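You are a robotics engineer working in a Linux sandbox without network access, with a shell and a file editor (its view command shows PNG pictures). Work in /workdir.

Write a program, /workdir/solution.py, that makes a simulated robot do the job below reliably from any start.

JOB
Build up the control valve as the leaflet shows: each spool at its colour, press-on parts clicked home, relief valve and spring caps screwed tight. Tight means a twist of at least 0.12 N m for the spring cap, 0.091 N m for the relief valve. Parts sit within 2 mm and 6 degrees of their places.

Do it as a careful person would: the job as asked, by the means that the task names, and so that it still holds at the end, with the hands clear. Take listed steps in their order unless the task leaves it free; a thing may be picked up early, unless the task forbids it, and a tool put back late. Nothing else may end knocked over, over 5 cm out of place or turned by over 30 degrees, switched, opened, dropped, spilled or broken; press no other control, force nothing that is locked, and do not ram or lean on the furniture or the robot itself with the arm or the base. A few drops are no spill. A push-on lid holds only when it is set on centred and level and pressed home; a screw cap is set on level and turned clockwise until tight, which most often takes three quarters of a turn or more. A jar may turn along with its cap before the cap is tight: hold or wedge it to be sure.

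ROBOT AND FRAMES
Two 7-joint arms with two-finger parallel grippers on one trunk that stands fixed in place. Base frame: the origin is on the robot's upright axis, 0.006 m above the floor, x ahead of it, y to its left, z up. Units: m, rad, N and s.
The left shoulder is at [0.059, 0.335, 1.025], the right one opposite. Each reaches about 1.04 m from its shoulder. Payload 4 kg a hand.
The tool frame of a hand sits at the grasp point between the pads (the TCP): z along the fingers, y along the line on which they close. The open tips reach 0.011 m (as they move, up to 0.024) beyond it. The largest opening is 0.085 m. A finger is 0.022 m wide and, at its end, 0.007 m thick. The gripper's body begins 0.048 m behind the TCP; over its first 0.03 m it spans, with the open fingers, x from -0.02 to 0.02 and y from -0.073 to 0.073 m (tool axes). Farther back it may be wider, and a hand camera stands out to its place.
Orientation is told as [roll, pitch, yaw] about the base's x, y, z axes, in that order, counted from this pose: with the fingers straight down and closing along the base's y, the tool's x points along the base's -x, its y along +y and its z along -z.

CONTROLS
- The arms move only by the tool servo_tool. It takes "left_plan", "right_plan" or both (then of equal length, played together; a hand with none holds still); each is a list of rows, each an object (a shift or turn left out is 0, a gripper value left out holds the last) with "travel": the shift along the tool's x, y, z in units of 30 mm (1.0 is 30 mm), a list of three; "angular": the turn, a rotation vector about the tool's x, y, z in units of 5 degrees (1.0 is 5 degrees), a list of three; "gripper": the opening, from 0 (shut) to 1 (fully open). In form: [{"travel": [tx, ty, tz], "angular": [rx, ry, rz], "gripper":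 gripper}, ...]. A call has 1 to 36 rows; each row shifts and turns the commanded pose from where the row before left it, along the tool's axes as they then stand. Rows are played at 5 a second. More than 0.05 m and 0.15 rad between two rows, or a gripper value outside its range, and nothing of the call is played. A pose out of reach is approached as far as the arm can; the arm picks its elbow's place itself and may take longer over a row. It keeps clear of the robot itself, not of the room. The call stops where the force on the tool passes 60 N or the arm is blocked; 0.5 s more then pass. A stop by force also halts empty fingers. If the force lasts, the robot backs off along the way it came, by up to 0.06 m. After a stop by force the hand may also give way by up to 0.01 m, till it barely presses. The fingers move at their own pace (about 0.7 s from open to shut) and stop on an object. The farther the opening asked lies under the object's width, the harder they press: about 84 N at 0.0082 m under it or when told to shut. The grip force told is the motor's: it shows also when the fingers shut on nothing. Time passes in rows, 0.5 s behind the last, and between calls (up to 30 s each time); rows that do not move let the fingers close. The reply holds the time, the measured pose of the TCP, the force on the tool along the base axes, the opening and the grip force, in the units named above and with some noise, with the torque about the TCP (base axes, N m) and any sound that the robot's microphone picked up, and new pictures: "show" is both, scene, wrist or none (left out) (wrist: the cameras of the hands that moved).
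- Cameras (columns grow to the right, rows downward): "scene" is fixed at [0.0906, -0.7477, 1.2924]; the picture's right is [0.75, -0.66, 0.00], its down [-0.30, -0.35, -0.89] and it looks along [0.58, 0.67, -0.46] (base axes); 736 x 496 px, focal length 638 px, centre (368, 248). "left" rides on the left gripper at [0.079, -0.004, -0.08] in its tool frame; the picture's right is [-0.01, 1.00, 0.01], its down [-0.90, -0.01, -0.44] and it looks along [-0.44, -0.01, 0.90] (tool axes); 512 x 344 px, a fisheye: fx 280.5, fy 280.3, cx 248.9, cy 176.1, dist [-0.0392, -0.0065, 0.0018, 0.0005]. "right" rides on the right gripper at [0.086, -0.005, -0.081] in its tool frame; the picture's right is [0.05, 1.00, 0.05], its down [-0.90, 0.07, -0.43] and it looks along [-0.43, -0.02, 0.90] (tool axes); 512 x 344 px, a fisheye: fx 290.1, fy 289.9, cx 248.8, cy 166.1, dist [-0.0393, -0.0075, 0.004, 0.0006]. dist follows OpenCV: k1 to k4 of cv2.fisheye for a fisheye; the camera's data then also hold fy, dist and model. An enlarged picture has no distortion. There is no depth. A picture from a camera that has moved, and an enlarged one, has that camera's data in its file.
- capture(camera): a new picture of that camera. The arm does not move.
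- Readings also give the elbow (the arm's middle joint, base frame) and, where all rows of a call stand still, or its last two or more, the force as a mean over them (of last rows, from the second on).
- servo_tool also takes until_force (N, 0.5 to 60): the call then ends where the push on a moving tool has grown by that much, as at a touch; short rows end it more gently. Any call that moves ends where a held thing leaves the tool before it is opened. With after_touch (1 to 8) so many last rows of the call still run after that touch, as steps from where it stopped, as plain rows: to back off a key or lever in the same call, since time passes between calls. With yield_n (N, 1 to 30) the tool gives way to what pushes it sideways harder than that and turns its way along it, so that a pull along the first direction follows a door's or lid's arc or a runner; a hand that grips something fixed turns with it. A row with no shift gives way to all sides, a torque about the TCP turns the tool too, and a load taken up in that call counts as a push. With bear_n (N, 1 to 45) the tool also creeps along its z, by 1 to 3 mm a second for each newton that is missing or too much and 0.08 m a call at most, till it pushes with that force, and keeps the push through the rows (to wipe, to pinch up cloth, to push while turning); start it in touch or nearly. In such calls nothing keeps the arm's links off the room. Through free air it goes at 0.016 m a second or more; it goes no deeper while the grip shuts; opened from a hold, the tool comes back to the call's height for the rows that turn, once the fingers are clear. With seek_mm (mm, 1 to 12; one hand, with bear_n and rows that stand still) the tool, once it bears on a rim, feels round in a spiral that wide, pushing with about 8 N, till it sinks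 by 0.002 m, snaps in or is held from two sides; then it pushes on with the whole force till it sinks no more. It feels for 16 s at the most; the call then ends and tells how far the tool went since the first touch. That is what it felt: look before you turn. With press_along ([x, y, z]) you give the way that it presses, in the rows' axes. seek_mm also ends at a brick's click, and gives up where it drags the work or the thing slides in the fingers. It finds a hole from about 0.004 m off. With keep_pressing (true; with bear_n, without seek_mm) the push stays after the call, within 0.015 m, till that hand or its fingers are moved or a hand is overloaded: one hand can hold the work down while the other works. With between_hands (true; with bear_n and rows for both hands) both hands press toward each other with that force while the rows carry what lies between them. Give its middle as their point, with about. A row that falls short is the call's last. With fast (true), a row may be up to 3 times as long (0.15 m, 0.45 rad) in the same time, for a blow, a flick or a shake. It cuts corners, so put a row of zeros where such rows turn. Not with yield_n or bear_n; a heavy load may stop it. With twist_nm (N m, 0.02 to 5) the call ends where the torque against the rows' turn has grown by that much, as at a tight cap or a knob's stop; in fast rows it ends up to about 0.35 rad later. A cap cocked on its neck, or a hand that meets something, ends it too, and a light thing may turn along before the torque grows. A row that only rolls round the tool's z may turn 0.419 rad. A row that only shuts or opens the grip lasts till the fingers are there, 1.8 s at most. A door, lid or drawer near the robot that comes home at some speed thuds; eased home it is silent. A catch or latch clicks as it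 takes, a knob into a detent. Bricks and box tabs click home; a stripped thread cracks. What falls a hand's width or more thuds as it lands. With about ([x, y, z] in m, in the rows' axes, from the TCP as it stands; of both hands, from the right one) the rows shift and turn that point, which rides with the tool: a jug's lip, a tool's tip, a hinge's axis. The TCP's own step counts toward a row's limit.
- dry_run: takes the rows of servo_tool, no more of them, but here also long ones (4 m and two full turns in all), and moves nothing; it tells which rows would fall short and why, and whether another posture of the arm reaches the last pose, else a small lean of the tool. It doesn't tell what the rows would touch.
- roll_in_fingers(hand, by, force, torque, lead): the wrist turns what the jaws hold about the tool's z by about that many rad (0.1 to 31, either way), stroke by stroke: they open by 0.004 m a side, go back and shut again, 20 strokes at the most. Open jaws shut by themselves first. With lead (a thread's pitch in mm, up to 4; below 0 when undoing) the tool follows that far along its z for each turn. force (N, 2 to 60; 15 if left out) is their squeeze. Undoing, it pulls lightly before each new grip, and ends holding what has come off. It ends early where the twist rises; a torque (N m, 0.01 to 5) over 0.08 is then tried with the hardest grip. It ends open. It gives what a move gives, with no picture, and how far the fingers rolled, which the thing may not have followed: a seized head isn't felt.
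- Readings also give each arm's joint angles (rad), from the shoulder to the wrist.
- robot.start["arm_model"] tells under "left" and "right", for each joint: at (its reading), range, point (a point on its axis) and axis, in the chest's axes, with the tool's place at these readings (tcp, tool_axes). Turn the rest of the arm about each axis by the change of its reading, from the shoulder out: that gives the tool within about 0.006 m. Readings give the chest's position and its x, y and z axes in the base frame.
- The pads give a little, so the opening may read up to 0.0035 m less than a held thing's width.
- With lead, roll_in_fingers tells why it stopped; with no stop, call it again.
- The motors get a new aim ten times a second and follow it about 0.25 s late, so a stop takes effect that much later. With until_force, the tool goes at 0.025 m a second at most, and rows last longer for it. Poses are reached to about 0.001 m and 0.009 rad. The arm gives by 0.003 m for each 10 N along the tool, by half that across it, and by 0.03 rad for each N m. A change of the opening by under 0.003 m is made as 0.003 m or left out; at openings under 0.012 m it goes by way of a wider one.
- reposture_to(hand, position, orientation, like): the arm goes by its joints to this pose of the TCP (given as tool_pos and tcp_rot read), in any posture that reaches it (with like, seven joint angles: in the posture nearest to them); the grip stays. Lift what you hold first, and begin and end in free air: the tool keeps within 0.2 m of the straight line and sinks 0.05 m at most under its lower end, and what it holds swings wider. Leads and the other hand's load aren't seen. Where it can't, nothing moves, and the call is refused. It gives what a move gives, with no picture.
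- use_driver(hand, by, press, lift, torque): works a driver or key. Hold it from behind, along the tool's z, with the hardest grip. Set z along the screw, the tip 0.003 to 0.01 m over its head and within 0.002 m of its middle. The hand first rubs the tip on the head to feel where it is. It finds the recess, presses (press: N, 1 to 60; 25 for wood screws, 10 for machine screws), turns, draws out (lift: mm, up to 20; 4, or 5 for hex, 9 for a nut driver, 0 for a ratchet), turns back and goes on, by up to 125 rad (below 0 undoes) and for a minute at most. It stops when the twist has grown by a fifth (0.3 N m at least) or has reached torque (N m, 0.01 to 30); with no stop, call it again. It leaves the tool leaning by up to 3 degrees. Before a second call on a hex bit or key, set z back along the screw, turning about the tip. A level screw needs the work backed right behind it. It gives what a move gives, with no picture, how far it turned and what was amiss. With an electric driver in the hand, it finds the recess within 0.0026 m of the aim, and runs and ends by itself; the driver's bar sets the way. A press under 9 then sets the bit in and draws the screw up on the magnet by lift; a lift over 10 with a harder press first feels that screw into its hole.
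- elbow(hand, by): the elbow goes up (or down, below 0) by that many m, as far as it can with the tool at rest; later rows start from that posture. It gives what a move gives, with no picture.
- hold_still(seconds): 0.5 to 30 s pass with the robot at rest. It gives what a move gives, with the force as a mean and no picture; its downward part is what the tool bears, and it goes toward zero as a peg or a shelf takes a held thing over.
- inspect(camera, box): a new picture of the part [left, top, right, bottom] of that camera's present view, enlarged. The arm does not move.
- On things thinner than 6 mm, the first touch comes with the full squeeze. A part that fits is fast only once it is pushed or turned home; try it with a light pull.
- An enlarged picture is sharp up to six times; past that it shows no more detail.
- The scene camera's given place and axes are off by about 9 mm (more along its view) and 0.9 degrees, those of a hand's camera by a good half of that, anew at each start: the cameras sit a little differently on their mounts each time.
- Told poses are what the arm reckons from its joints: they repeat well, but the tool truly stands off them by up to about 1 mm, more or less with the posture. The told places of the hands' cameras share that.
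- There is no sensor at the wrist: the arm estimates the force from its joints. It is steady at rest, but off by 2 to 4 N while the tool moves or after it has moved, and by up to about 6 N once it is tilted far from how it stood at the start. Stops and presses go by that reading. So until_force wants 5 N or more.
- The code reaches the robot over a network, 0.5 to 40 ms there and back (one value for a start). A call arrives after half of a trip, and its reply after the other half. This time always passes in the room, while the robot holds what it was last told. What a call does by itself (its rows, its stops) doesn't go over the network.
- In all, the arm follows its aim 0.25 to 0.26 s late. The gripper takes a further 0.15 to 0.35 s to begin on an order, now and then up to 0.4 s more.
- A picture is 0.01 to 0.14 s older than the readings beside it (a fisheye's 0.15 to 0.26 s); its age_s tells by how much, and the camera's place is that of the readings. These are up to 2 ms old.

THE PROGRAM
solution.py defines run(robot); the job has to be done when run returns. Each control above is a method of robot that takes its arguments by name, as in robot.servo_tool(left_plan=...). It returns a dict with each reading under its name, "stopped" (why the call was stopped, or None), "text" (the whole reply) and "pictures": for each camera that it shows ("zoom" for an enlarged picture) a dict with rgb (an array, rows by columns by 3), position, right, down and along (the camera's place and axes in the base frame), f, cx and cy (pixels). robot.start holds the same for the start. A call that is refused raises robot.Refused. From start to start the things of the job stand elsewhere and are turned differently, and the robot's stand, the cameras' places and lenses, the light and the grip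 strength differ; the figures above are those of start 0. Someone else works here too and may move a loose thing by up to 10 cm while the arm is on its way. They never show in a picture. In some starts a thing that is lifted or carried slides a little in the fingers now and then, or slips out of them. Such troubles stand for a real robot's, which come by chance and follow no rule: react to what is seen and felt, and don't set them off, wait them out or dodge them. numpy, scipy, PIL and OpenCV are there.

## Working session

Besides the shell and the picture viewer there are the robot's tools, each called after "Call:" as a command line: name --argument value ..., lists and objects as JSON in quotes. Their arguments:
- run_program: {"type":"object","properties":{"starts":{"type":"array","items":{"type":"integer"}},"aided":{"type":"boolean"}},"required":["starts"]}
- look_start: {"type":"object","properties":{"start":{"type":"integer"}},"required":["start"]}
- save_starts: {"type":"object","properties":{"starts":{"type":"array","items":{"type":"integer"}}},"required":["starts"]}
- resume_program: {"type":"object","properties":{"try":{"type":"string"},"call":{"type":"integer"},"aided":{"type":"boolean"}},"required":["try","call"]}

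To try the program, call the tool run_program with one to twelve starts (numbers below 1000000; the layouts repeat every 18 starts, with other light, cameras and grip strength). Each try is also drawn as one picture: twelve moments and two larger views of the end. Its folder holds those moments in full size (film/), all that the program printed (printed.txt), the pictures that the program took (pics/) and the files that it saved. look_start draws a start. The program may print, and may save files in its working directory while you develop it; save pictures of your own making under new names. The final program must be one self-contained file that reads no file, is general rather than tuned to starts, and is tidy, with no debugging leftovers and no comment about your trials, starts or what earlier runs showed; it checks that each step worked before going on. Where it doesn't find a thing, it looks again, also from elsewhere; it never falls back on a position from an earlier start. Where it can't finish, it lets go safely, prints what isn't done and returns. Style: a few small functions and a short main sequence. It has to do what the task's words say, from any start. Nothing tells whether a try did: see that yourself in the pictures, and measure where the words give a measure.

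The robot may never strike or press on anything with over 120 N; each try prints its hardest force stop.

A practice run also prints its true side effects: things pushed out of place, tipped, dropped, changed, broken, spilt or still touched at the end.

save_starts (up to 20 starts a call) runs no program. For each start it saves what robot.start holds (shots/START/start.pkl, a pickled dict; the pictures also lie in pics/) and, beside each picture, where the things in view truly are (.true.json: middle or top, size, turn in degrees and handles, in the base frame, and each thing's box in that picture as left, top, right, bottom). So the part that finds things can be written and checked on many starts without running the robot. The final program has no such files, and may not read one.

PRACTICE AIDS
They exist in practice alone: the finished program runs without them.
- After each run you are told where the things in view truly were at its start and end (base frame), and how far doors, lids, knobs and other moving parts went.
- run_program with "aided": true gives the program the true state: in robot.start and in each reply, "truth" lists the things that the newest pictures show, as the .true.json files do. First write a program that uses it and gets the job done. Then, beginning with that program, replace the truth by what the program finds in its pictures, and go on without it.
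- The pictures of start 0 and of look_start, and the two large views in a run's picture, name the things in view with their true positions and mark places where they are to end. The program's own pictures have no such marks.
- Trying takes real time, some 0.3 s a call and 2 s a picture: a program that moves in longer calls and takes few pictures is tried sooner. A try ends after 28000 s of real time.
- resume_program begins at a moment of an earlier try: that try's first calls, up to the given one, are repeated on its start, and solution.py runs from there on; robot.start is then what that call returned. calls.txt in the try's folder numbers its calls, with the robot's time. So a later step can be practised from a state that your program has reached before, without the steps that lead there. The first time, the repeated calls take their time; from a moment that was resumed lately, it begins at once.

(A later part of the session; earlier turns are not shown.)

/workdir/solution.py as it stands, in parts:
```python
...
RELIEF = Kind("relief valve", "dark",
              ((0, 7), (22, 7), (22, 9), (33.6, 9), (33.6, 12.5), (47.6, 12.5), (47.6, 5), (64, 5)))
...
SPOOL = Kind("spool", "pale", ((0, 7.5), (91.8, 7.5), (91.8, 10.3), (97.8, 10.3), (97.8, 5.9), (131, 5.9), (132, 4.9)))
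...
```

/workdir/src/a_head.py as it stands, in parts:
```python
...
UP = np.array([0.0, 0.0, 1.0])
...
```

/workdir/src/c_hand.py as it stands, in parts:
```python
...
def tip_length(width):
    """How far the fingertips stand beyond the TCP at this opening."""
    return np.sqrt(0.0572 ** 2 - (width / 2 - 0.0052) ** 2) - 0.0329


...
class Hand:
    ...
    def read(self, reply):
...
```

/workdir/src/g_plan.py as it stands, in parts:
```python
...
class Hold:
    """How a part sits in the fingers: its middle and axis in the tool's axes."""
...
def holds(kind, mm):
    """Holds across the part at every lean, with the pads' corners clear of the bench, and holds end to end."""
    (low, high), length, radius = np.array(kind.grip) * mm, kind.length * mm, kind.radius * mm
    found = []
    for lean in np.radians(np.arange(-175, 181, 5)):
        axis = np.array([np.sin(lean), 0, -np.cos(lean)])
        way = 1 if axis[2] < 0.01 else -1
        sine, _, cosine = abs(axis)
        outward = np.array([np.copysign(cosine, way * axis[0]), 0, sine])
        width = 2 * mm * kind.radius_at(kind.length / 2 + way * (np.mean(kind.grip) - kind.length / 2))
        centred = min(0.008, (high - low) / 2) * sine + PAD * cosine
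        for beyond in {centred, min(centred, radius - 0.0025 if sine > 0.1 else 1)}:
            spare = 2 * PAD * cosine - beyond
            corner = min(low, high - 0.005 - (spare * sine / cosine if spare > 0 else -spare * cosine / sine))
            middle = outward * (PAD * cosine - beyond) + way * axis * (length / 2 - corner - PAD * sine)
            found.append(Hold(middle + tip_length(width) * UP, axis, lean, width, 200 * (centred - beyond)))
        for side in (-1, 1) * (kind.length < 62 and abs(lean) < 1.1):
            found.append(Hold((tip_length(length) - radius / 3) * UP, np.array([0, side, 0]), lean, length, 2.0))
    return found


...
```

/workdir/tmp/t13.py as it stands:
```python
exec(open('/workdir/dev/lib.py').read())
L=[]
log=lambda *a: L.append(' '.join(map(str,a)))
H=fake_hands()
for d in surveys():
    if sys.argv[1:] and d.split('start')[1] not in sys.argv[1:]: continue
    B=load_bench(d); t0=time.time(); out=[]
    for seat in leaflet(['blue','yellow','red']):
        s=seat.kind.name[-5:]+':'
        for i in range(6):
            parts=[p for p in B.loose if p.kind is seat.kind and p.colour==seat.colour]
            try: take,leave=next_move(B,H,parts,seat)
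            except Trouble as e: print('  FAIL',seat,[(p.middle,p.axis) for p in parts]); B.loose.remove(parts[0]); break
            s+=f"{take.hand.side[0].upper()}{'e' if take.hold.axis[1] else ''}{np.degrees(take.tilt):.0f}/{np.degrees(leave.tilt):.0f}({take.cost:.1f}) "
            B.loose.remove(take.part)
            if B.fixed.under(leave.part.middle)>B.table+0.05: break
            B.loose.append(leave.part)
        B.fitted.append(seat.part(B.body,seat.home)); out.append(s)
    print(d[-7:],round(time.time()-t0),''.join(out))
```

```bash
cd /workdir && python3 - <<'EOF'
s=open('src/g_plan.py').read()
s=s.replace('''        for side in (-1, 1) * (kind.length < 62 and abs(lean) < 1.1):
            found.append(Hold((tip_length(length) - radius / 3) * UP, np.array([0, side, 0]), lean, length, 2.0))
''','''        if kind not in (SPOOL, RELIEF):
            middle = (tip_length(length) - radius / 3) * UP
            found += [Hold(middle, np.array([0, side, 0]), lean, length, 2.0) for side in (-1, 1)]
''')
open('src/g_plan.py','w').write(s)
EOF
timeout 570 python3 tmp/t13.py
```

```text
  FAIL retainer [(array([ 0.714 , -0.0887,  0.7398]), array([0., 0., 1.]))]
_start0 24  plug:R10/10(0.2)  plug:L5/5(0.1) valve:L5/5(0.2) r cap:R5/5(0.2) seal:R0/0(0.1) seal:L10/10(0.2) seal:L-15/-15(1.0) spool:L15/15(0.3) spool:L10/10(0.2) spool:L5/5(0.2) pring:R0/0(0.1) pring:R5/5(0.1) pring:L5/5(0.3) ainer:R0/0(0.1) ainer:R5/5(0.2) ainer:g cap:R55/-35(3.1) g cap:R5/5(0.4) R60/-30(3.4) g cap:Re20/20(3.0) L60/-30(3.4) 
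_start1 20  plug:L10/10(0.2)  plug:L5/5(0.1) valve:L10/10(0.6) r cap:R5/5(0.2) seal:R0/0(0.1) seal:R-5/-5(0.3) seal:L-5/-5(1.2) spool:L15/15(0.3) spool:L10/10(0.4) spool:L10/10(0.3) pring:R0/0(0.1) pring:R5/5(0.1) pring:R5/5(0.2) ainer:R0/0(0.1) ainer:R-10/-10(0.3) ainer:R10/10(0.8) g cap:L60/-30(4.0) g cap:R50/-40(3.4) g cap:R-5/-5(0.4) R60/-30(3.5) 
start10 22  plug:R10/10(0.2)  plug:L0/0(0.2) valve:L0/0(0.1) r cap:L0/0(0.1) seal:R0/0(0.1) seal:R0/0(0.3) seal:R5/5(0.6) spool:L5/5(0.1) spool:L5/5(0.1) spool:L0/0(0.1) pring:R0/0(0.1) pring:R0/0(0.1) pring:L-5/-5(0.2) ainer:R0/0(0.1) ainer:R5/5(0.2) ainer:R5/5(0.3) g cap:R-40/50(1.6) R0/0(0.1) g cap:R5/5(0.2) R60/-30(3.5) g cap:R0/0(0.2) R60/-30(3.4) 
start11 24  plug:R10/10(0.2)  plug:L-5/-5(0.6) valve:L0/0(0.1) r cap:R-5/-5(1.1) seal:R0/0(0.1) seal:R5/5(0.2) seal:R0/0(0.2) spool:R15/15(0.6) spool:L10/10(0.2) spool:L5/5(0.1) pring:R0/0(0.2) pring:L5/5(0.1) pring:R-15/-15(5.7) ainer:R0/0(0.1) ainer:R-15/-15(0.4) ainer:R0/0(1.1) g cap:R60/-30(3.4) g cap:R5/5(0.2) R60/-30(3.5) g cap:L-5/-5(0.7) R60/-30(3.4) 
start12 25  plug:R10/10(0.2)  plug:L0/0(0.1) valve:L0/0(0.2) r cap:L0/0(0.2) seal:R5/5(0.1) seal:R5/5(0.1) seal:L5/5(0.1) spool:L20/20(0.4) spool:L10/10(0.2) spool:L5/5(0.2) pring:R5/5(0.1) pring:R5/5(0.1) pring:R5/5(0.2) ainer:R0/0(0.1) ainer:R5/5(0.2) ainer:L5/5(0.1) g cap:R5/5(0.4) R60/-30(3.4) g cap:R15/15(0.8) R60/-30(3.4) g cap:Re40/40(4.2) R60/-30(3.4) 
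  FAIL spring cap [(array([0.6855, 0.027 , 0.7513]), array([-0.3868,  0.9221,  0.    ]))]
_start2 23  plug:R10/10(0.2)  plug:R0/0(0.1) valve:L0/0(0.1) r cap:L0/0(0.1) seal:R5/5(0.2) seal:L-10/-10(0.2) seal:R5/5(0.8) spool:L5/5(0.1) spool:L0/0(0.1) spool:L0/0(0.1) pring:R0/0(0.1) pring:L-5/-5(0.1) pring:L-5/-5(0.8) ainer:L0/0(0.2) ainer:L-10/-10(0.3) ainer:R10/10(0.4) g cap:R5/5(0.2) L60/-30(3.4) g cap:R5/5(0.3) R60/-30(3.5) g cap:
  FAIL seal [(array([ 0.7244, -0.038 ,  0.7546]), array([0., 0., 1.]))]
_start3 20  plug:R10/10(0.2)  plug:R0/0(0.4) valve:L10/10(0.7) r cap:R5/5(0.1) seal:R5/5(0.5) seal:R5/5(3.7) seal:spool:L20/20(0.5) spool:L15/15(0.5) spool:L10/10(0.4) pring:R0/0(0.1) pring:R-5/-5(0.2) pring:R10/10(0.4) ainer:R-5/-5(0.2) ainer:R10/10(0.4) ainer:R-5/-5(1.2) g cap:R5/5(0.2) g cap:R-40/50(1.5) R0/0(0.1) g cap:R55/-35(3.0) 
_start7 23  plug:L10/10(0.3)  plug:L5/5(0.4) valve:L5/5(0.2) r cap:L0/0(0.1) seal:R0/0(0.1) seal:R0/0(0.2) seal:R-10/-10(0.2) spool:L5/5(0.1) spool:L0/0(0.1) spool:L5/5(0.2) pring:R0/0(0.2) pring:L0/0(0.1) pring:L0/0(0.1) ainer:R-5/-5(0.2) ainer:L0/0(0.1) ainer:R-5/-5(0.9) g cap:L60/-30(3.4) g cap:R0/0(0.1) R60/-30(3.6) g cap:R-10/-10(0.3) L60/-30(3.4) 
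_start8 21  plug:R10/10(0.3)  plug:L0/0(0.1) valve:L5/5(0.1) r cap:L20/20(2.3) seal:R0/0(0.1) seal:R5/5(0.4) seal:R-10/-10(0.9) spool:L15/15(0.3) spool:L10/10(0.2) spool:L5/5(0.1) pring:R0/0(0.1) pring:R0/0(0.2) pring:R-5/-5(0.3) ainer:R0/0(0.1) ainer:R0/0(0.1) ainer:R0/0(1.0) g cap:R60/-30(3.4) g cap:L60/-30(3.4) g cap:R-30/-30(1.6) L60/-30(3.5) 
_start6 18  plug:R10/10(0.2)  plug:L5/5(0.1) valve:L5/5(0.1) r cap:L5/5(0.1) seal:R0/0(0.1) seal:R0/0(0.1) seal:R-10/-10(1.1) spool:L15/15(0.3) spool:L10/10(0.2) spool:L5/5(0.2) pring:R0/0(0.2) pring:R-10/-10(0.4) pring:R0/0(0.7) ainer:R0/0(0.1) ainer:L10/10(0.2) ainer:L20/20(0.9) g cap:L60/-30(3.4) g cap:R55/-35(3.0) g cap:R-40/50(5.5) R5/5(0.1) 
```

```bash
cd /workdir && ls -la src dev tmp | head -100 && wc -l src/* && cat src/a_head.py src/a_zdbg.py src/b_view.py
```

```text
dev:
total 32
drwxr-xr-x  2 agent agent 4096 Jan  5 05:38 .
drwxr-xr-x 10 agent agent 4096 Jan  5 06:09 ..
-rw-r--r--  1 agent agent 3201 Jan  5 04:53 base0.py
-rwxr-xr-x  1 agent agent  128 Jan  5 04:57 build.sh
-rw-r--r--  1 agent agent  446 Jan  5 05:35 film.py
-rw-r--r--  1 agent agent 3949 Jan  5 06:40 lib.py
-rwxr-xr-x  1 agent agent  249 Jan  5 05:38 log.sh
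-rw-r--r--  1 agent agent  795 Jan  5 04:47 mont.py

src:
total 76
drwxr-xr-x  2 agent agent  4096 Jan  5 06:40 .
drwxr-xr-x 10 agent agent  4096 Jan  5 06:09 ..
-rw-r--r--  1 agent agent  1314 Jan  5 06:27 a_head.py
-rw-r--r--  1 agent agent  2414 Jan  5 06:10 a_zdbg.py
-rw-r--r--  1 agent agent  5808 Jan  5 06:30 b_view.py
-rw-r--r--  1 agent agent 10441 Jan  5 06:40 c_hand.py
-rw-r--r--  1 agent agent  5853 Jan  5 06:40 d_valve.py
-rw-r--r--  1 agent agent  8824 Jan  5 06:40 e_parts.py
-rw-r--r--  1 agent agent  7033 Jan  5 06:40 f_bench.py
-rw-r--r--  1 agent agent  7077 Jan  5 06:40 g_plan.py
-rw-r--r--  1 agent agent  1802 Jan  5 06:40 h_seat.py

tmp:
total 10048
drwxr-xr-x  2 agent agent    4096 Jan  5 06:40 .
drwxr-xr-x 10 agent agent    4096 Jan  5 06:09 ..
-rw-r--r--  1 agent agent    2396 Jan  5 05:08 e1.py
-rw-r--r--  1 agent agent    1201 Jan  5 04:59 e2.py
-rw-r--r--  1 agent agent    1130 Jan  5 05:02 e3.py
-rw-r--r--  1 agent agent    1594 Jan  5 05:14 e4.py
-rw-r--r--  1 agent agent    1761 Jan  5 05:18 e5.py
-rw-r--r--  1 agent agent    1886 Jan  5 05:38 e6.py
-rw-r--r--  1 agent agent    3235 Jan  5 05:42 e7.py
-rw-r--r--  1 agent agent    1132 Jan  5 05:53 e8.py
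-rw-r--r--  1 agent agent    1605 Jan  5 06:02 e9.py
-rw-r--r--  1 agent agent    1877 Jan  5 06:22 f1.py
-rw-r--r--  1 agent agent  140566 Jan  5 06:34 m.png
-rw-r--r--  1 agent agent 3151788 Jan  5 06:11 m0.png
-rw-r--r--  1 agent agent 3441002 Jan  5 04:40 m1.png
-rw-r--r--  1 agent agent 3434983 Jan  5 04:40 m2.png
-rw-r--r--  1 agent agent    1221 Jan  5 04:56 t1.py
-rw-r--r--  1 agent agent     666 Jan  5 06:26 t10.py
-rw-r--r--  1 agent agent    1335 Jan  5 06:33 t11.py
-rw-r--r--  1 agent agent    1297 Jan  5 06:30 t12.py
-rw-r--r--  1 agent agent    1040 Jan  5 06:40 t13.py
-rw-r--r--  1 agent agent     316 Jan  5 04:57 t2.py
-rw-r--r--  1 agent agent     770 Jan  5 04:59 t3.py
-rw-r--r--  1 agent agent    1216 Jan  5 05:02 t4.py
-rw-r--r--  1 agent agent    1147 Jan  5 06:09 t5.py
-rw-r--r--  1 agent agent    1094 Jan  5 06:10 t6.py
-rw-r--r--  1 agent agent     692 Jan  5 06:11 t7.py
-rw-r--r--  1 agent agent    1245 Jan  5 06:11 t8.py
-rw-r--r--  1 agent agent    1965 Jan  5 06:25 t9.py
-rw-r--r--  1 agent agent    3585 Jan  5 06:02 x.py
-rw-r--r--  1 agent agent    1980 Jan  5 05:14 xlib.py
   51 src/a_head.py
   41 src/a_zdbg.py
  120 src/b_view.py
  200 src/c_hand.py
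  121 src/d_valve.py
  164 src/e_parts.py
  140 src/f_bench.py
  139 src/g_plan.py
   42 src/h_seat.py
 1018 total
"""Builds up the control valve in the leaflet's order.

The hand cameras map the bench and are calibrated on the valve body. Each part is then
looked at, picked up, measured in the fingers, fitted by feel and checked.
Lengths of parts are told in mm for a kit of size 1; the kit's true size is measured.
"""
import functools
import itertools
from dataclasses import dataclass, replace

import cv2
import numpy as np
from scipy import ndimage
from scipy.optimize import least_squares
from scipy.spatial.transform import Rotation

UP = np.array([0.0, 0.0, 1.0])
DOWN = np.diag([-1.0, 1.0, -1.0])
TURN = 2 * np.pi
CELL = 0.002


class Trouble(Exception):
    """A step did not go as it should."""


def heading(angle):
    return np.array([np.cos(angle), np.sin(angle), 0.0])


CIRCLE = np.array([heading(angle) for angle in np.arange(40) * TURN / 40])


def unit(v):
    return v / np.linalg.norm(v)


def wrap(angle):
    return (angle + np.pi) % TURN - np.pi


def tilted(yaw, tilt=0.0):
    """A hand's angles: its yaw and a level rotation vector, here one about the closing line."""
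    return np.array([yaw, -tilt * np.sin(yaw), tilt * np.cos(yaw)])


def attitude(angles):
    """The tool's axes at these angles."""
    return cv2.Rodrigues(np.r_[angles[1:], 0])[0] @ cv2.Rodrigues(angles[0] * UP)[0] @ DOWN


#DBG<
import pickle, time, os
np.set_printoptions(precision=4, suppress=True, linewidth=220)
DBG = {'n': 0, 't': 0, 'calls': 0, 'live': False}
def log(*a):
    if not DBG['live']: return print(*a)
    with open('log.txt', 'a') as f: print(f"#{DBG['calls']} {DBG['t']:.0f}s", *a, file=f)
def say(h, tag):
    r = h.reply
    extra = [l for l in r['text'].split('\n') if not l.startswith(('t:', 'left_', 'right_', 'chest', 'left joints', 'right joints'))]
    log(f"[{tag}] {h.side[0]} p={h.place} a={h.angles.round(3)} F={h.force} Tz={r[h.side+'_wrist_torque'][2]} w={h.width} gf={r[h.side+'_gripper_force']}", *[e[:330] for e in extra])
class Spy:
    def __init__(s, robot):
        s._r = robot; s.start = robot.start; s.Refused = robot.Refused; DBG['live'] = True; DBG['robot'] = s
    def __getattr__(s, name):
        def call(**kw):
            DBG['calls'] += 1
            r = getattr(s._r, name)(**kw)
            DBG['t'] = r.get('t', DBG['t'])
            if name == 'inspect' and kw['camera'] != 'scene':
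                p = dict(r['pictures']['zoom']); p['side'] = kw['camera']; p['truth'] = r.get('truth'); p['rgb'] = None; p.update(DBG.get('extra', {}))
                pickle.dump(p, open(f"c{DBG['calls']:04d}.pkl", 'wb'))
                cv2.imwrite(f"c{DBG['calls']:04d}.png", r['pictures']['zoom']['rgb'][..., ::-1])
            if r.get('truth'): DBG['truth'] = r['truth']
            return r
        return call
def scene_zoom(name, P, half=0.06):
    robot = DBG['robot']
    if 'scene' not in DBG:
        DBG['scene'] = (robot.start.get('pictures') or {}).get('scene') or robot.capture(camera='scene')['pictures']['scene']
    c = DBG['scene']; d = np.array(P) - c['position']; z = d @ c['along']
    u = c['cx'] + c['f'] * (d @ c['right']) / z; v = c['cy'] + c['f'] * (d @ c['down']) / z; h = c['f'] * half / z
    u = np.clip(u, h * 1.48, 736 - h * 1.48); v = np.clip(v, h, 496 - h)
    r = robot.inspect(camera='scene', box=[max(0, int(u - h * 1.48)), max(0, int(v - h)), min(736, int(u + h * 1.48)), min(496, int(v + h))])
    cv2.imwrite(f"s{DBG['calls']:04d}_{name}.png", r['pictures']['zoom']['rgb'][..., ::-1])
def truth_near(P, name=''):
    T = [t for t in DBG.get('truth', []) if name in t['name']]
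    if not T: return None
    t = min(T, key=lambda t: np.linalg.norm(np.array(t['centre']) - P))
    return (t['name'], t['centre'], t['foot_top_z'], t['tilt'], t['yaw'])
#DBG>
# ---------------------------------------------------------------- pictures

class View:
    """An enlarged picture of a hand camera; `mount` corrects the camera's told place."""

    def __init__(self, picture, mount, fingers):
        self.rgb = picture["rgb"]
        self.told_place = np.array(picture["position"])
        self.told_axes = np.array([picture["right"], picture["down"], picture["along"]])
        self.lens = np.array([[picture["f"], 0, picture["cx"] - 0.5],
                              [0, picture["f"], picture["cy"] - 0.5], [0, 0, 1]])
        self.slopes = {}
        self.correct(mount)
        self.free = ~self.cover(fingers)

    def correct(self, mount):
        self.place = self.told_place + mount[:3] @ self.told_axes
        self.matrix = self.lens @ Rotation.from_rotvec(mount[3:]).as_matrix() @ self.told_axes
        return self

    def pixels(self, points):
        seen = (points - self.place) @ self.matrix.T
        return seen[..., :2] / np.maximum(seen[..., 2:], 1e-3)

    def on_level(self, pixel, z):
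        ray = np.linalg.solve(self.matrix, [pixel[0], pixel[1], 1.0])
        return self.place + ray * (z - self.place[2]) / ray[2]

    def cover(self, solids):
        """The pixels that convex solids, each given by its corners, fill."""
        return filled(self.rgb.shape[:2], [self.pixels(solid) for solid in solids])

    def within(self, mask, points):
        u, v = np.moveaxis(np.int64(np.floor(self.pixels(points) + 1.5)), -1, 0)
        return np.pad(mask, 1)[np.clip(v, 0, mask.shape[0] + 1), np.clip(u, 0, mask.shape[1] + 1)]

    def shows(self, points):
        return self.within(self.free, points)

    def colours(self, points):
        at = self.pixels(points).astype(np.float32)
        flat = at.reshape(-1, at.shape[-2], 2)
        found = cv2.remap(self.rgb.astype(np.float32), flat, None, cv2.INTER_LINEAR, borderMode=cv2.BORDER_REPLICATE)
        return found.reshape(at.shape[:-1] + (3,))

    def scale(self, point):
        """Pixels to the metre at that point."""
        return self.lens[0, 0] / ((point - self.place) @ self.matrix[2])

    def tints(self):
        """Masks of the bare wood and of the ways in which things stand out from it."""
        red, green, blue = cv2.split(np.log(cv2.GaussianBlur(np.float32(self.rgb), (0, 0), 1) + 8))
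        hue, saturation, value = hsv(self.rgb)
        brown = self.free & (hue > 4) & (hue < 62) & (saturation > 0.2) & (saturation < 0.7) & (abs(value - 120) < 85)
        redder, yellower, lighter = (shade - np.median(shade[brown] if brown.any() else shade)
                                     for shade in (red - green, green - blue, green))
        wood = (np.hypot(redder, yellower) < 0.16) & (lighter < 0.5)
        grey = ~wood & (redder + yellower < -0.2) & (redder > -0.45)
        orange = ~wood & (redder + lighter / 4 > 0.27)
        return {"wood": wood, "green": redder < -0.42, "orange": orange, "grey": grey,
                "amber": ~wood & ~orange & ((redder + yellower > -0.2) | (value > 250)),
                "pale": grey & (lighter > 0), "dark": grey & (lighter < 0.1), "light": lighter > 0.35}

    def detail(self, points):
        """The contrast of fine lines at each point."""
        sigma = max(0.7, 0.00025 * self.scale(points[0]))
        smooth = cv2.GaussianBlur(np.log(np.float32(self.rgb).mean(-1) + 30), (0, 0), sigma)
        bend = cv2.Laplacian(smooth, -1, scale=sigma ** 2)
        return abs(cv2.remap(bend, np.float32(self.pixels(points))[None], None, cv2.INTER_LINEAR)[0])

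    def edges(self, points, runs, blur):
        """How clearly, from 0 to 1, an edge passes each point in the direction given."""
        if not points.size:
            return np.zeros(points.shape[:-1])
        sigma = 2 ** round(np.log2(max(1.0, blur * self.scale(points[0, 0]))))
        if sigma not in self.slopes:
            smooth = cv2.GaussianBlur(np.log(np.float32(self.rgb) + 30), (0, 0), sigma)
            self.slopes[sigma] = [cv2.Sobel(smooth, -1, dx, 1 - dx, scale=sigma / 8) for dx in (1, 0)]
        at = self.pixels(points)
        run = self.pixels(points + 1e-4 * runs) - at
        run /= np.linalg.norm(run, axis=-1, keepdims=True) + 1e-9
        du, dv = (cv2.remap(slope, np.float32(at), None, cv2.INTER_LINEAR) for slope in self.slopes[sigma])
        across = np.linalg.norm(du * run[..., 1:] - dv * run[..., :1], axis=-1)
        along = np.linalg.norm(du * run[..., :1] + dv * run[..., 1:], axis=-1)
        return across / (across + 2 * along + 0.1)


def filled(shape, outlines):
    """A mask with the convex hull of each outline, given as (column, row) pairs, filled in."""
    mask = np.zeros(shape, np.uint8)
    for outline in outlines:
        cv2.fillConvexPoly(mask, cv2.convexHull(np.int32(np.clip(outline, -1e4, 1e4) * 16)), 1, shift=4)
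    return mask > 0


def hsv(rgb):
    """Hue in degrees, saturation 0 to 1 and value 0 to 255."""
    flat = cv2.cvtColor(np.float32(rgb).reshape(-1, 1, 3), cv2.COLOR_RGB2HSV)
    return np.moveaxis(flat.reshape(np.shape(rgb)), -1, 0)


def paints(rgb):
    """Masks of the three colours that tell the spools apart."""
    hue, saturation, value = hsv(rgb)
    vivid = (saturation > 0.4) & (value > 60)
    return {"red": vivid & ((hue > 315) | (hue < 22)), "yellow": vivid & (hue > 27) & (hue < 75),
            "blue": vivid & (hue > 183) & (hue < 255)}


def blobs(mask, least, most):
    """Middle and mask of each patch whose area lies between the bounds."""
    count, labels, stats, middles = cv2.connectedComponentsWithStats(np.uint8(mask))
    return [(middles[i], labels == i) for i in range(1, count) if least < stats[i, 4] < most]


def level_grid(xs, ys, z):
    return np.stack(np.broadcast_arrays(xs[:, None], ys[None, :], z), -1)
```

```bash
cd /workdir && cat src/c_hand.py src/d_valve.py
```

```text
# ---------------------------------------------------------------- arms

UPPER_ARM, FOREARM, WRIST_TO_TCP = 0.4208, 0.3143, 0.3096
REACH = 0.728
OPEN = 0.085
PAD = 0.011     # half a finger's width
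GIVE = 0.0006   # how far the aim runs ahead of the tool for each newton that it presses
WRIST_BOXES = np.array([[(-20, 20), (-30, 30), (-80, -48)], [(-46, 46), (-24, 24), (-360, -80)],
                        [(-28, 28), (-46, 46), (-360, -80)], [(-55, -33), (-22, 22), (-118, -73)],
                        [(68, 110), (-22, 18), (-105, -65)], [(40, 70), (-15, 15), (-125, -88)],
                        [(40, 95), (-50, 50), (-190, -125)]]) / 1000


def tip_length(width):
    """How far the fingertips stand beyond the TCP at this opening."""
    return np.sqrt(0.0572 ** 2 - (width / 2 - 0.0052) ** 2) - 0.0329


def finger_boxes(width):
    """Both fingers as boxes: x, y and z ranges in the tool's axes."""
    pad, tip = 500 * width, 1000 * tip_length(width)
    one = np.array([[(-11, 11), (pad, pad + 7.5), (tip - 38, tip)],
                    [(-11, 11), (pad + 7, pad + 14), (tip - 45, tip - 7)],
                    [(-20, 20), (pad + 1, pad + 14), (-48, tip - 38)],
                    [(-14, 14), (pad + 14, pad + 33), (-60, tip - 33)],
                    [(-14, 14), (30, 66 + pad / 6), (-95, -48)]]) / 1000
    return np.vstack([one, one * [[1], [-1], [1]]])


def corners(box):
    return np.array(list(itertools.product(*box)))


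@functools.cache
def hand_points(width):
    """Points on those faces of the hand that can face the bench."""
    clouds = []
    for box in np.vstack([finger_boxes(width), WRIST_BOXES]):
        cloud = corners([np.linspace(a, b, int(abs(b - a) / 0.013) + 2) for a, b in box])
        clouds.append(cloud[np.isin(cloud[:, 0], box[0]) | (cloud[:, 2] == box[2, 1])])
    return np.vstack(clouds)


def between(start, end, step=0.04, turn=0.14):
    """Poses at even steps after the first pose, up to the second."""
    shift, swing = end[0] - start[0], end[1] - start[1]
    count = int(max(np.linalg.norm(shift) / step, (abs(swing[0]) + np.hypot(*swing[1:])) / turn)) + 1
    return [(start[0] + shift * i / count, start[1] + swing * i / count) for i in range(1, count + 1)]


class Hand:
    """One arm. A pose is a place of the TCP and the angles that `attitude` takes."""

    def __init__(self, robot, side):
        self.robot, self.side = robot, side
        self.sign = 1 if side == "left" else -1
        self.shoulder = np.array([0.06, 0.33 * self.sign, robot.start["chest position"][2]])
        self.parking = self.shoulder + [0.3, 0.27 * self.sign, 0.03], tilted(1.6 * self.sign)
        self.mount = np.zeros(6)
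        self.body = None    # the valve body, as this arm reckons it
        self.read(robot.start)
        self.aim = self.place, self.angles
        self.fisheye = robot.capture(camera=side)["pictures"][side]
        self.camera_place = (self.fisheye["position"] - self.place) @ self.axes
        self.camera_axes = np.array([self.fisheye[way] for way in ("right", "down", "along")]) @ self.axes

    def read(self, reply):
        self.reply = reply
        self.place = np.array(reply[self.side + "_tool_pos"])
        turned = Rotation.from_euler("xyz", reply[self.side + "_tcp_rot"])
        self.axes = turned.as_matrix() @ DOWN
        self.force = np.array(reply[self.side + "_force"])
        self.width = reply[self.side + "_gripper_width"]
        self.holding = self.width > 0.005 and reply[self.side + "_gripper_force"] > 3
        swing = np.cross(self.axes[:, 2], UP) / np.sinc(np.arccos(min(-self.axes[2, 2], 1)) / np.pi)
        yaw = (Rotation.from_rotvec(-swing) * turned).as_rotvec()[2]
        spin = -self.sign * reply[self.side + "_joint angles"][6]
        self.angles = np.array([self.unwound(self.place, yaw, spin), *swing[:2]])
        return reply

    def easy_yaw(self, place):
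        """The yaw at which the last joint stands in the middle of its range."""
        out = place - self.shoulder
        return np.arctan2(out[1], out[0]) + np.pi

    def unwound(self, place, yaw, spin):
        """The yaw, counted so that moving between two yaws never crosses the last joint's stop."""
        near = self.easy_yaw(place) + spin
        return near + wrap(yaw - near)

    def posture(self, place, axes):
        """Stretch of the arm, bend of the wrist and angle of the last joint, with the elbow up."""
        out = place - WRIST_TO_TCP * axes[:, 2] - self.shoulder
        stretch = np.linalg.norm(out)
        droop = np.arccos(np.clip((stretch ** 2 + FOREARM ** 2 - UPPER_ARM ** 2) / (2 * stretch * FOREARM), -1, 1))
        rise = np.arcsin(out[2] / stretch) - droop
        forearm = (np.cos(rise) * unit(out * [1, 1, 0]) + np.sin(rise) * UP) @ axes
        outward = forearm[:2] @ (out @ axes)[:2] > 0
        return stretch, np.arccos(forearm[2]) * (1 if outward else -1), np.arctan2(forearm[1], forearm[0])

    def strain(self, place, axes):
        """How awkward a pose is for the arm; infinite if it is beyond it."""
        stretch, bend, spin = self.posture(place, axes)
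        if not (0.27 < stretch < REACH and 0.2 < bend < 1.95 and abs(spin) < 2.7):
            return np.inf
        return 0.7 * (stretch / REACH) ** 16 + 0.03 / bend ** 2 + 0.4 * (spin / 2.7) ** 4

    def within_reach(self, place, angles):
        """The pose, drawn level toward the shoulder as far as the arm's length asks."""
        out = place - WRIST_TO_TCP * attitude(angles)[:, 2] - self.shoulder
        level = out * [1, 1, 0]
        excess = np.linalg.norm(level) - np.sqrt(REACH ** 2 - out[2] ** 2) + 1e-4
        return place - unit(level) * max(excess, 0), angles

    def pose(self, place, angles):
        spin = self.posture(place, attitude(angles))[2]
        return self.within_reach(place, np.array([self.unwound(place, angles[0], spin), *angles[1:]]))

    def rows(self, poses):
        """Rows that lead from the arm's aim through these poses."""
        rows = []
        for (place, angles), (goal, goal_angles) in itertools.pairwise([self.aim, *poses]):
            axes = attitude(angles)
            turn = Rotation.from_matrix(axes.T @ attitude(goal_angles)).as_rotvec(degrees=True)
            rows.append({"travel": list((goal - place) @ axes / 0.03), "angular": list(turn.round(6) / 5)})
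        return rows

    def play(self, rows, **options):
        for first in range(0, len(rows), 36):
            self.read(self.robot.servo_tool(**{self.side + "_plan": rows[first:first + 36]}, **options))
            if self.reply.get('heard'): say(self, 'HEARD')  #DBG
            if self.reply["stopped"]:
                self.aim = self.place, self.angles
                if "left the tool" in self.reply["stopped"]:
                    say(self, 'SLIP')  #DBG
                    raise Trouble("it slipped out of the fingers")
                break

    def follow(self, poses, width=None, settle=True):
        """Moves through free air. Rows count from the arm's aim, which is kept track of here."""
        place, angles = poses[-1]
        for _ in range(3):
            rows = self.rows(poses + poses[-1:] * (3 * settle))
            if width is not None:
                rows[-1 - 3 * settle]["gripper"] = min(width / OPEN, 1.0)
            self.play(rows)
            miss = np.linalg.norm(self.place - place) + 0.1 * np.linalg.norm(self.angles - angles)
            trust = 0.2 if miss < 0.0032 else 1.0
            self.aim = place + trust * (self.place - place), angles + trust * (self.angles - angles)
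            if self.reply["stopped"] or miss > 0.0032: say(self, f'follow miss {miss*1000:.1f}')  #DBG
            if self.reply["stopped"] or miss > 0.04 or np.linalg.norm(self.force) > 15:
                break
            if miss < (0.0032 if settle else 0.01):
                return
            poses = between(self.aim, (place, angles))
        if self.reply["stopped"] or miss > 0.005:
            raise Trouble(f"the {self.side} arm was stopped on its way")

    def go(self, place, angles=None, **options):
        self.follow(between(self.aim, self.pose(place, self.aim[1] if angles is None else angles)), **options)

    def lower(self, z, force=7.0):
        """Goes straight down to that height or until it touches; tells whether it touched."""
        place, angles = self.aim
        self.play(self.rows(between(self.aim, (np.r_[place[:2], z], angles), 0.004)), until_force=force)
        touched = bool(self.reply["stopped"])
        self.aim = np.r_[place[:2], self.place[2] if touched else z], angles
        say(self, f'lower {z:.4f}')  #DBG
        return touched

    def press(self, force, seek=None):
        """Pushes straight down, feeling round for a way in if `seek` (mm) is given."""
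        angles = self.aim[1]
        self.play([{}] * 8, bear_n=force, press_along=list(-UP @ attitude(angles)), **({"seek_mm": seek} if seek else {}))
        if not self.reply["stopped"]:
            self.aim = self.place - UP * GIVE * max(self.force[2], 0), angles
        say(self, f'press {force} {seek}')  #DBG

    def grip(self, width):
        self.play([{"gripper": float(np.clip(width / OPEN, 0, 1))}])

    def twist(self):
        return self.read(self.robot.hold_still(seconds=1.5))[self.side + "_wrist_torque"][2]

    def picture(self, point, radius):
        """An enlarged picture of what lies within `radius` of the point."""
        lens = self.fisheye
        seen = self.camera_axes @ ((point - self.place) @ self.axes - self.camera_place) - self.mount[:3]
        ends = (seen[:2] + [[-radius, 0], [radius, 0]]) / max(seen[2], 0.03)
        matrix = np.array([[lens["f"], 0, lens["cx"]], [0, lens["fy"], lens["cy"]], [0, 0, 1]])
        (left, v0), (right, v1) = cv2.fisheye.distortPoints(ends[None], matrix, np.array(lens["dist"], float))[0]
        height, width = lens["rgb"].shape[:2]
        row = np.clip((v0 + v1) / 2, 8, height - 8)
        box = [np.clip(left, 0, width - 20), row - 8, np.clip(right, 20, width), row + 8]
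        DBG['extra'] = dict(side=self.side, mount=self.mount, place=self.place, axes=self.axes, width=self.width, point=point, note=DBG.pop('note', None))  #DBG
        reply = self.robot.inspect(camera=self.side, box=[int(round(edge)) for edge in box])
        fingers = [self.place + corners(box) @ self.axes.T for box in finger_boxes(max(self.width - 0.002, 0))]
        return View(reply["pictures"]["zoom"], self.mount, fingers)


# ---------------------------------------------------------------- the valve body

BORES = np.array([[0, 58.0, 0], [0, 0, 0], [0, -58.0, 0]])
MARKS = BORES + [-34.5, 0, 0]
PORTS = np.array([[-33.5, 87.0, 0], [-33.5, -29.0, 0]])
RELIEF_PORT = np.array([0, 116.0, 0])
LANDMARKS = np.vstack([MARKS, PORTS, RELIEF_PORT])
HOLE_RADII = (9.1, 9.1, 10.2)
MARK_HALF = 9.0


@dataclass
class Body:
    """The top face: origin at the middle bore, x away from the marks, y toward the relief port."""
    origin: np.ndarray
    yaw: float
    mm: float

    def at(self, local):
        return self.origin + self.mm * Rotation.from_euler("z", self.yaw).apply(
            np.reshape(local, (-1, 3))).reshape(np.shape(local))

    def solids(self):
        boxes = [[(-55, 24), (-87, 143), (-105, 0)], [(-58, 32), (-110, 166), (-105, -92)]]
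        boss = np.vstack([15.5 * CIRCLE, 15.5 * CIRCLE + 8.5 * UP])
        return [self.at(corners(box)) for box in boxes] + [self.at(bore + boss) for bore in BORES]


def body_likeness(view, body):
    """How much darker the holes are than the grey paint round them."""
    ring = np.array([heading(a) for a in np.arange(8) * TURN / 8])
    holes = LANDMARKS[3:, None]
    if not view.shows(body.at(LANDMARKS)).all():
        return 0.0
    inside = np.median(view.colours(body.at(holes + 4 * ring))[..., 2], 1)
    around = np.median(view.colours(body.at(holes + 15 * ring)), 1)
    if hsv(around)[1].max() > 0.33:
        return 0.0
    return np.min(1 - inside / (around[:, 2] + 1))


def spot_body(views, z=0.84):
    """A first guess of the body, from its three colour marks in a row."""
    grid = level_grid(np.arange(0.3, 0.9, 0.001), np.arange(-0.45, 0.45, 0.001), z)
    guesses = []
    for view in views:
        shown = view.shows(grid)
        patches = [[(name, grid[int(round(v)), int(round(u))]) for (u, v), _ in
                    blobs(ndimage.binary_opening(mask & shown, iterations=2), 80, 700)]
                   for name, mask in paints(view.colours(grid)).items()]
        for (first, a), (second, b) in itertools.permutations(sum(patches, []), 2):
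            for i, j in ((0, 1), (1, 2), (0, 2)):
                mm = np.linalg.norm(a - b) / (BORES[i, 1] - BORES[j, 1])
                if first != second and 0.00085 < mm < 0.0012:
                    body = Body(np.zeros(3), np.arctan2(b[0] - a[0], a[1] - b[1]), mm)
                    body.origin = a - body.at(MARKS[i] - [8, 0, 0])
                    guesses.append((body_likeness(view, body), body))
    likeness, body = max(guesses, key=lambda guess: guess[0], default=(0, None))
    return body if likeness > 0.4 else None


def landmark_outline(index):
    """Points on a landmark's edge, from the landmark, and their outward normals."""
    if index >= len(MARKS):
        normals = np.array([heading(a) for a in np.arange(48) * TURN / 48])
        return normals * HOLE_RADII[index - len(MARKS)], normals
    run = np.linspace(-1, 1, 12)[:, None]
    points = [run * [0, 6, 0], run * [4, 0, 0] + [-7, MARK_HALF, 0], run * [4, 0, 0] + [-7, -MARK_HALF, 0]]
    return np.vstack(points), np.repeat([[1.0, 0, 0], [0, 1, 0], [0, -1, 0]], 12, 0)


def find_landmark(view, body, index, doubt):
    """The pixel of a mark's back edge or a hole's middle, if it lies within `doubt` mm."""
    edge, normals = landmark_outline(index)
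    middle = LANDMARKS[index]
    paint = np.median(view.colours(body.at(level_grid(np.arange(-6, 19, 2), np.arange(-20, 21, 2), 0) + middle)), (0, 1))
    steps = np.arange(-doubt, doubt + 0.1, 0.75)
    shifts = level_grid(steps, steps, 0).reshape(-1, 1, 3)

    def unlike(offset):
        seen = view.colours(body.at(middle + shifts + edge + offset * normals))
        return np.minimum(np.linalg.norm(seen - paint, axis=-1) / np.linalg.norm(paint), 0.4).mean(1)

    contrast = unlike(-1.5) + unlike(-3) - unlike(0.7) - unlike(2.2)
    middle = middle + shifts[np.argmax(contrast), 0]
    if contrast.max() < 0.3 or not view.shows(body.at(middle + edge + 2 * normals)).all():
        return None
    depth = np.arange(2.5, -2.5, -0.05)
    seen = view.colours(body.at(middle + edge[:, None] + normals[:, None] * depth[:, None]))
    slope = np.linalg.norm(ndimage.gaussian_filter1d(seen, 3, axis=1, order=1), axis=-1)
    peaks = (slope >= ndimage.maximum_filter1d(slope, 9, axis=1)) & (slope > 0.25 * slope.max(1, keepdims=True))
    offsets = depth[np.argmax(peaks, 1)]
    design = np.c_[normals[:, :2], np.ones(len(edge))]
    fit = least_squares(lambda x: design @ x - offsets, np.zeros(3), loss="cauchy", f_scale=0.15)
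    if np.median(np.abs(fit.fun)) > 0.3:
        return None
    return view.pixels(body.at(middle + [*fit.x[:2], 0]))


def adjust(views, body, doubt, top=None):
    """Fits the body and the camera's mount to the landmarks seen, and to the height felt."""
    sightings = [(view, index, find_landmark(view, body, index, doubt))
                 for view in views for index in range(len(LANDMARKS))]
    sightings = [sighting for sighting in sightings if sighting[2] is not None]
    if len(sightings) < 12:
        raise Trouble("the valve body's marks and holes do not show")

    def misfit(x):
        places = Body(x[:3], x[3], x[4] / 1000).at(LANDMARKS)
        for view in views:
            view.correct(x[5:])
        errors = [view.pixels(places[index]) - pixel for view, index, pixel in sightings]
        return np.r_[np.ravel(errors), x[5:8] / 0.01, x[8:] / 0.02, 0 if top is None else (x[2] - top) / 0.0003]

    first = np.r_[body.origin, body.yaw, body.mm * 1000, np.zeros(6)]
    fit = least_squares(misfit, first, loss="soft_l1", x_scale=0.001)
    x = fit.x
    log('adjust', len(sightings), 'rms', np.sqrt(np.mean(fit.fun[:-7] ** 2)).round(2), 'max', np.abs(fit.fun).max().round(2), x[:5], x[5:] * 1000)  #DBG
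    return Body(x[:3], x[3], x[4] / 1000), x[5:]
```

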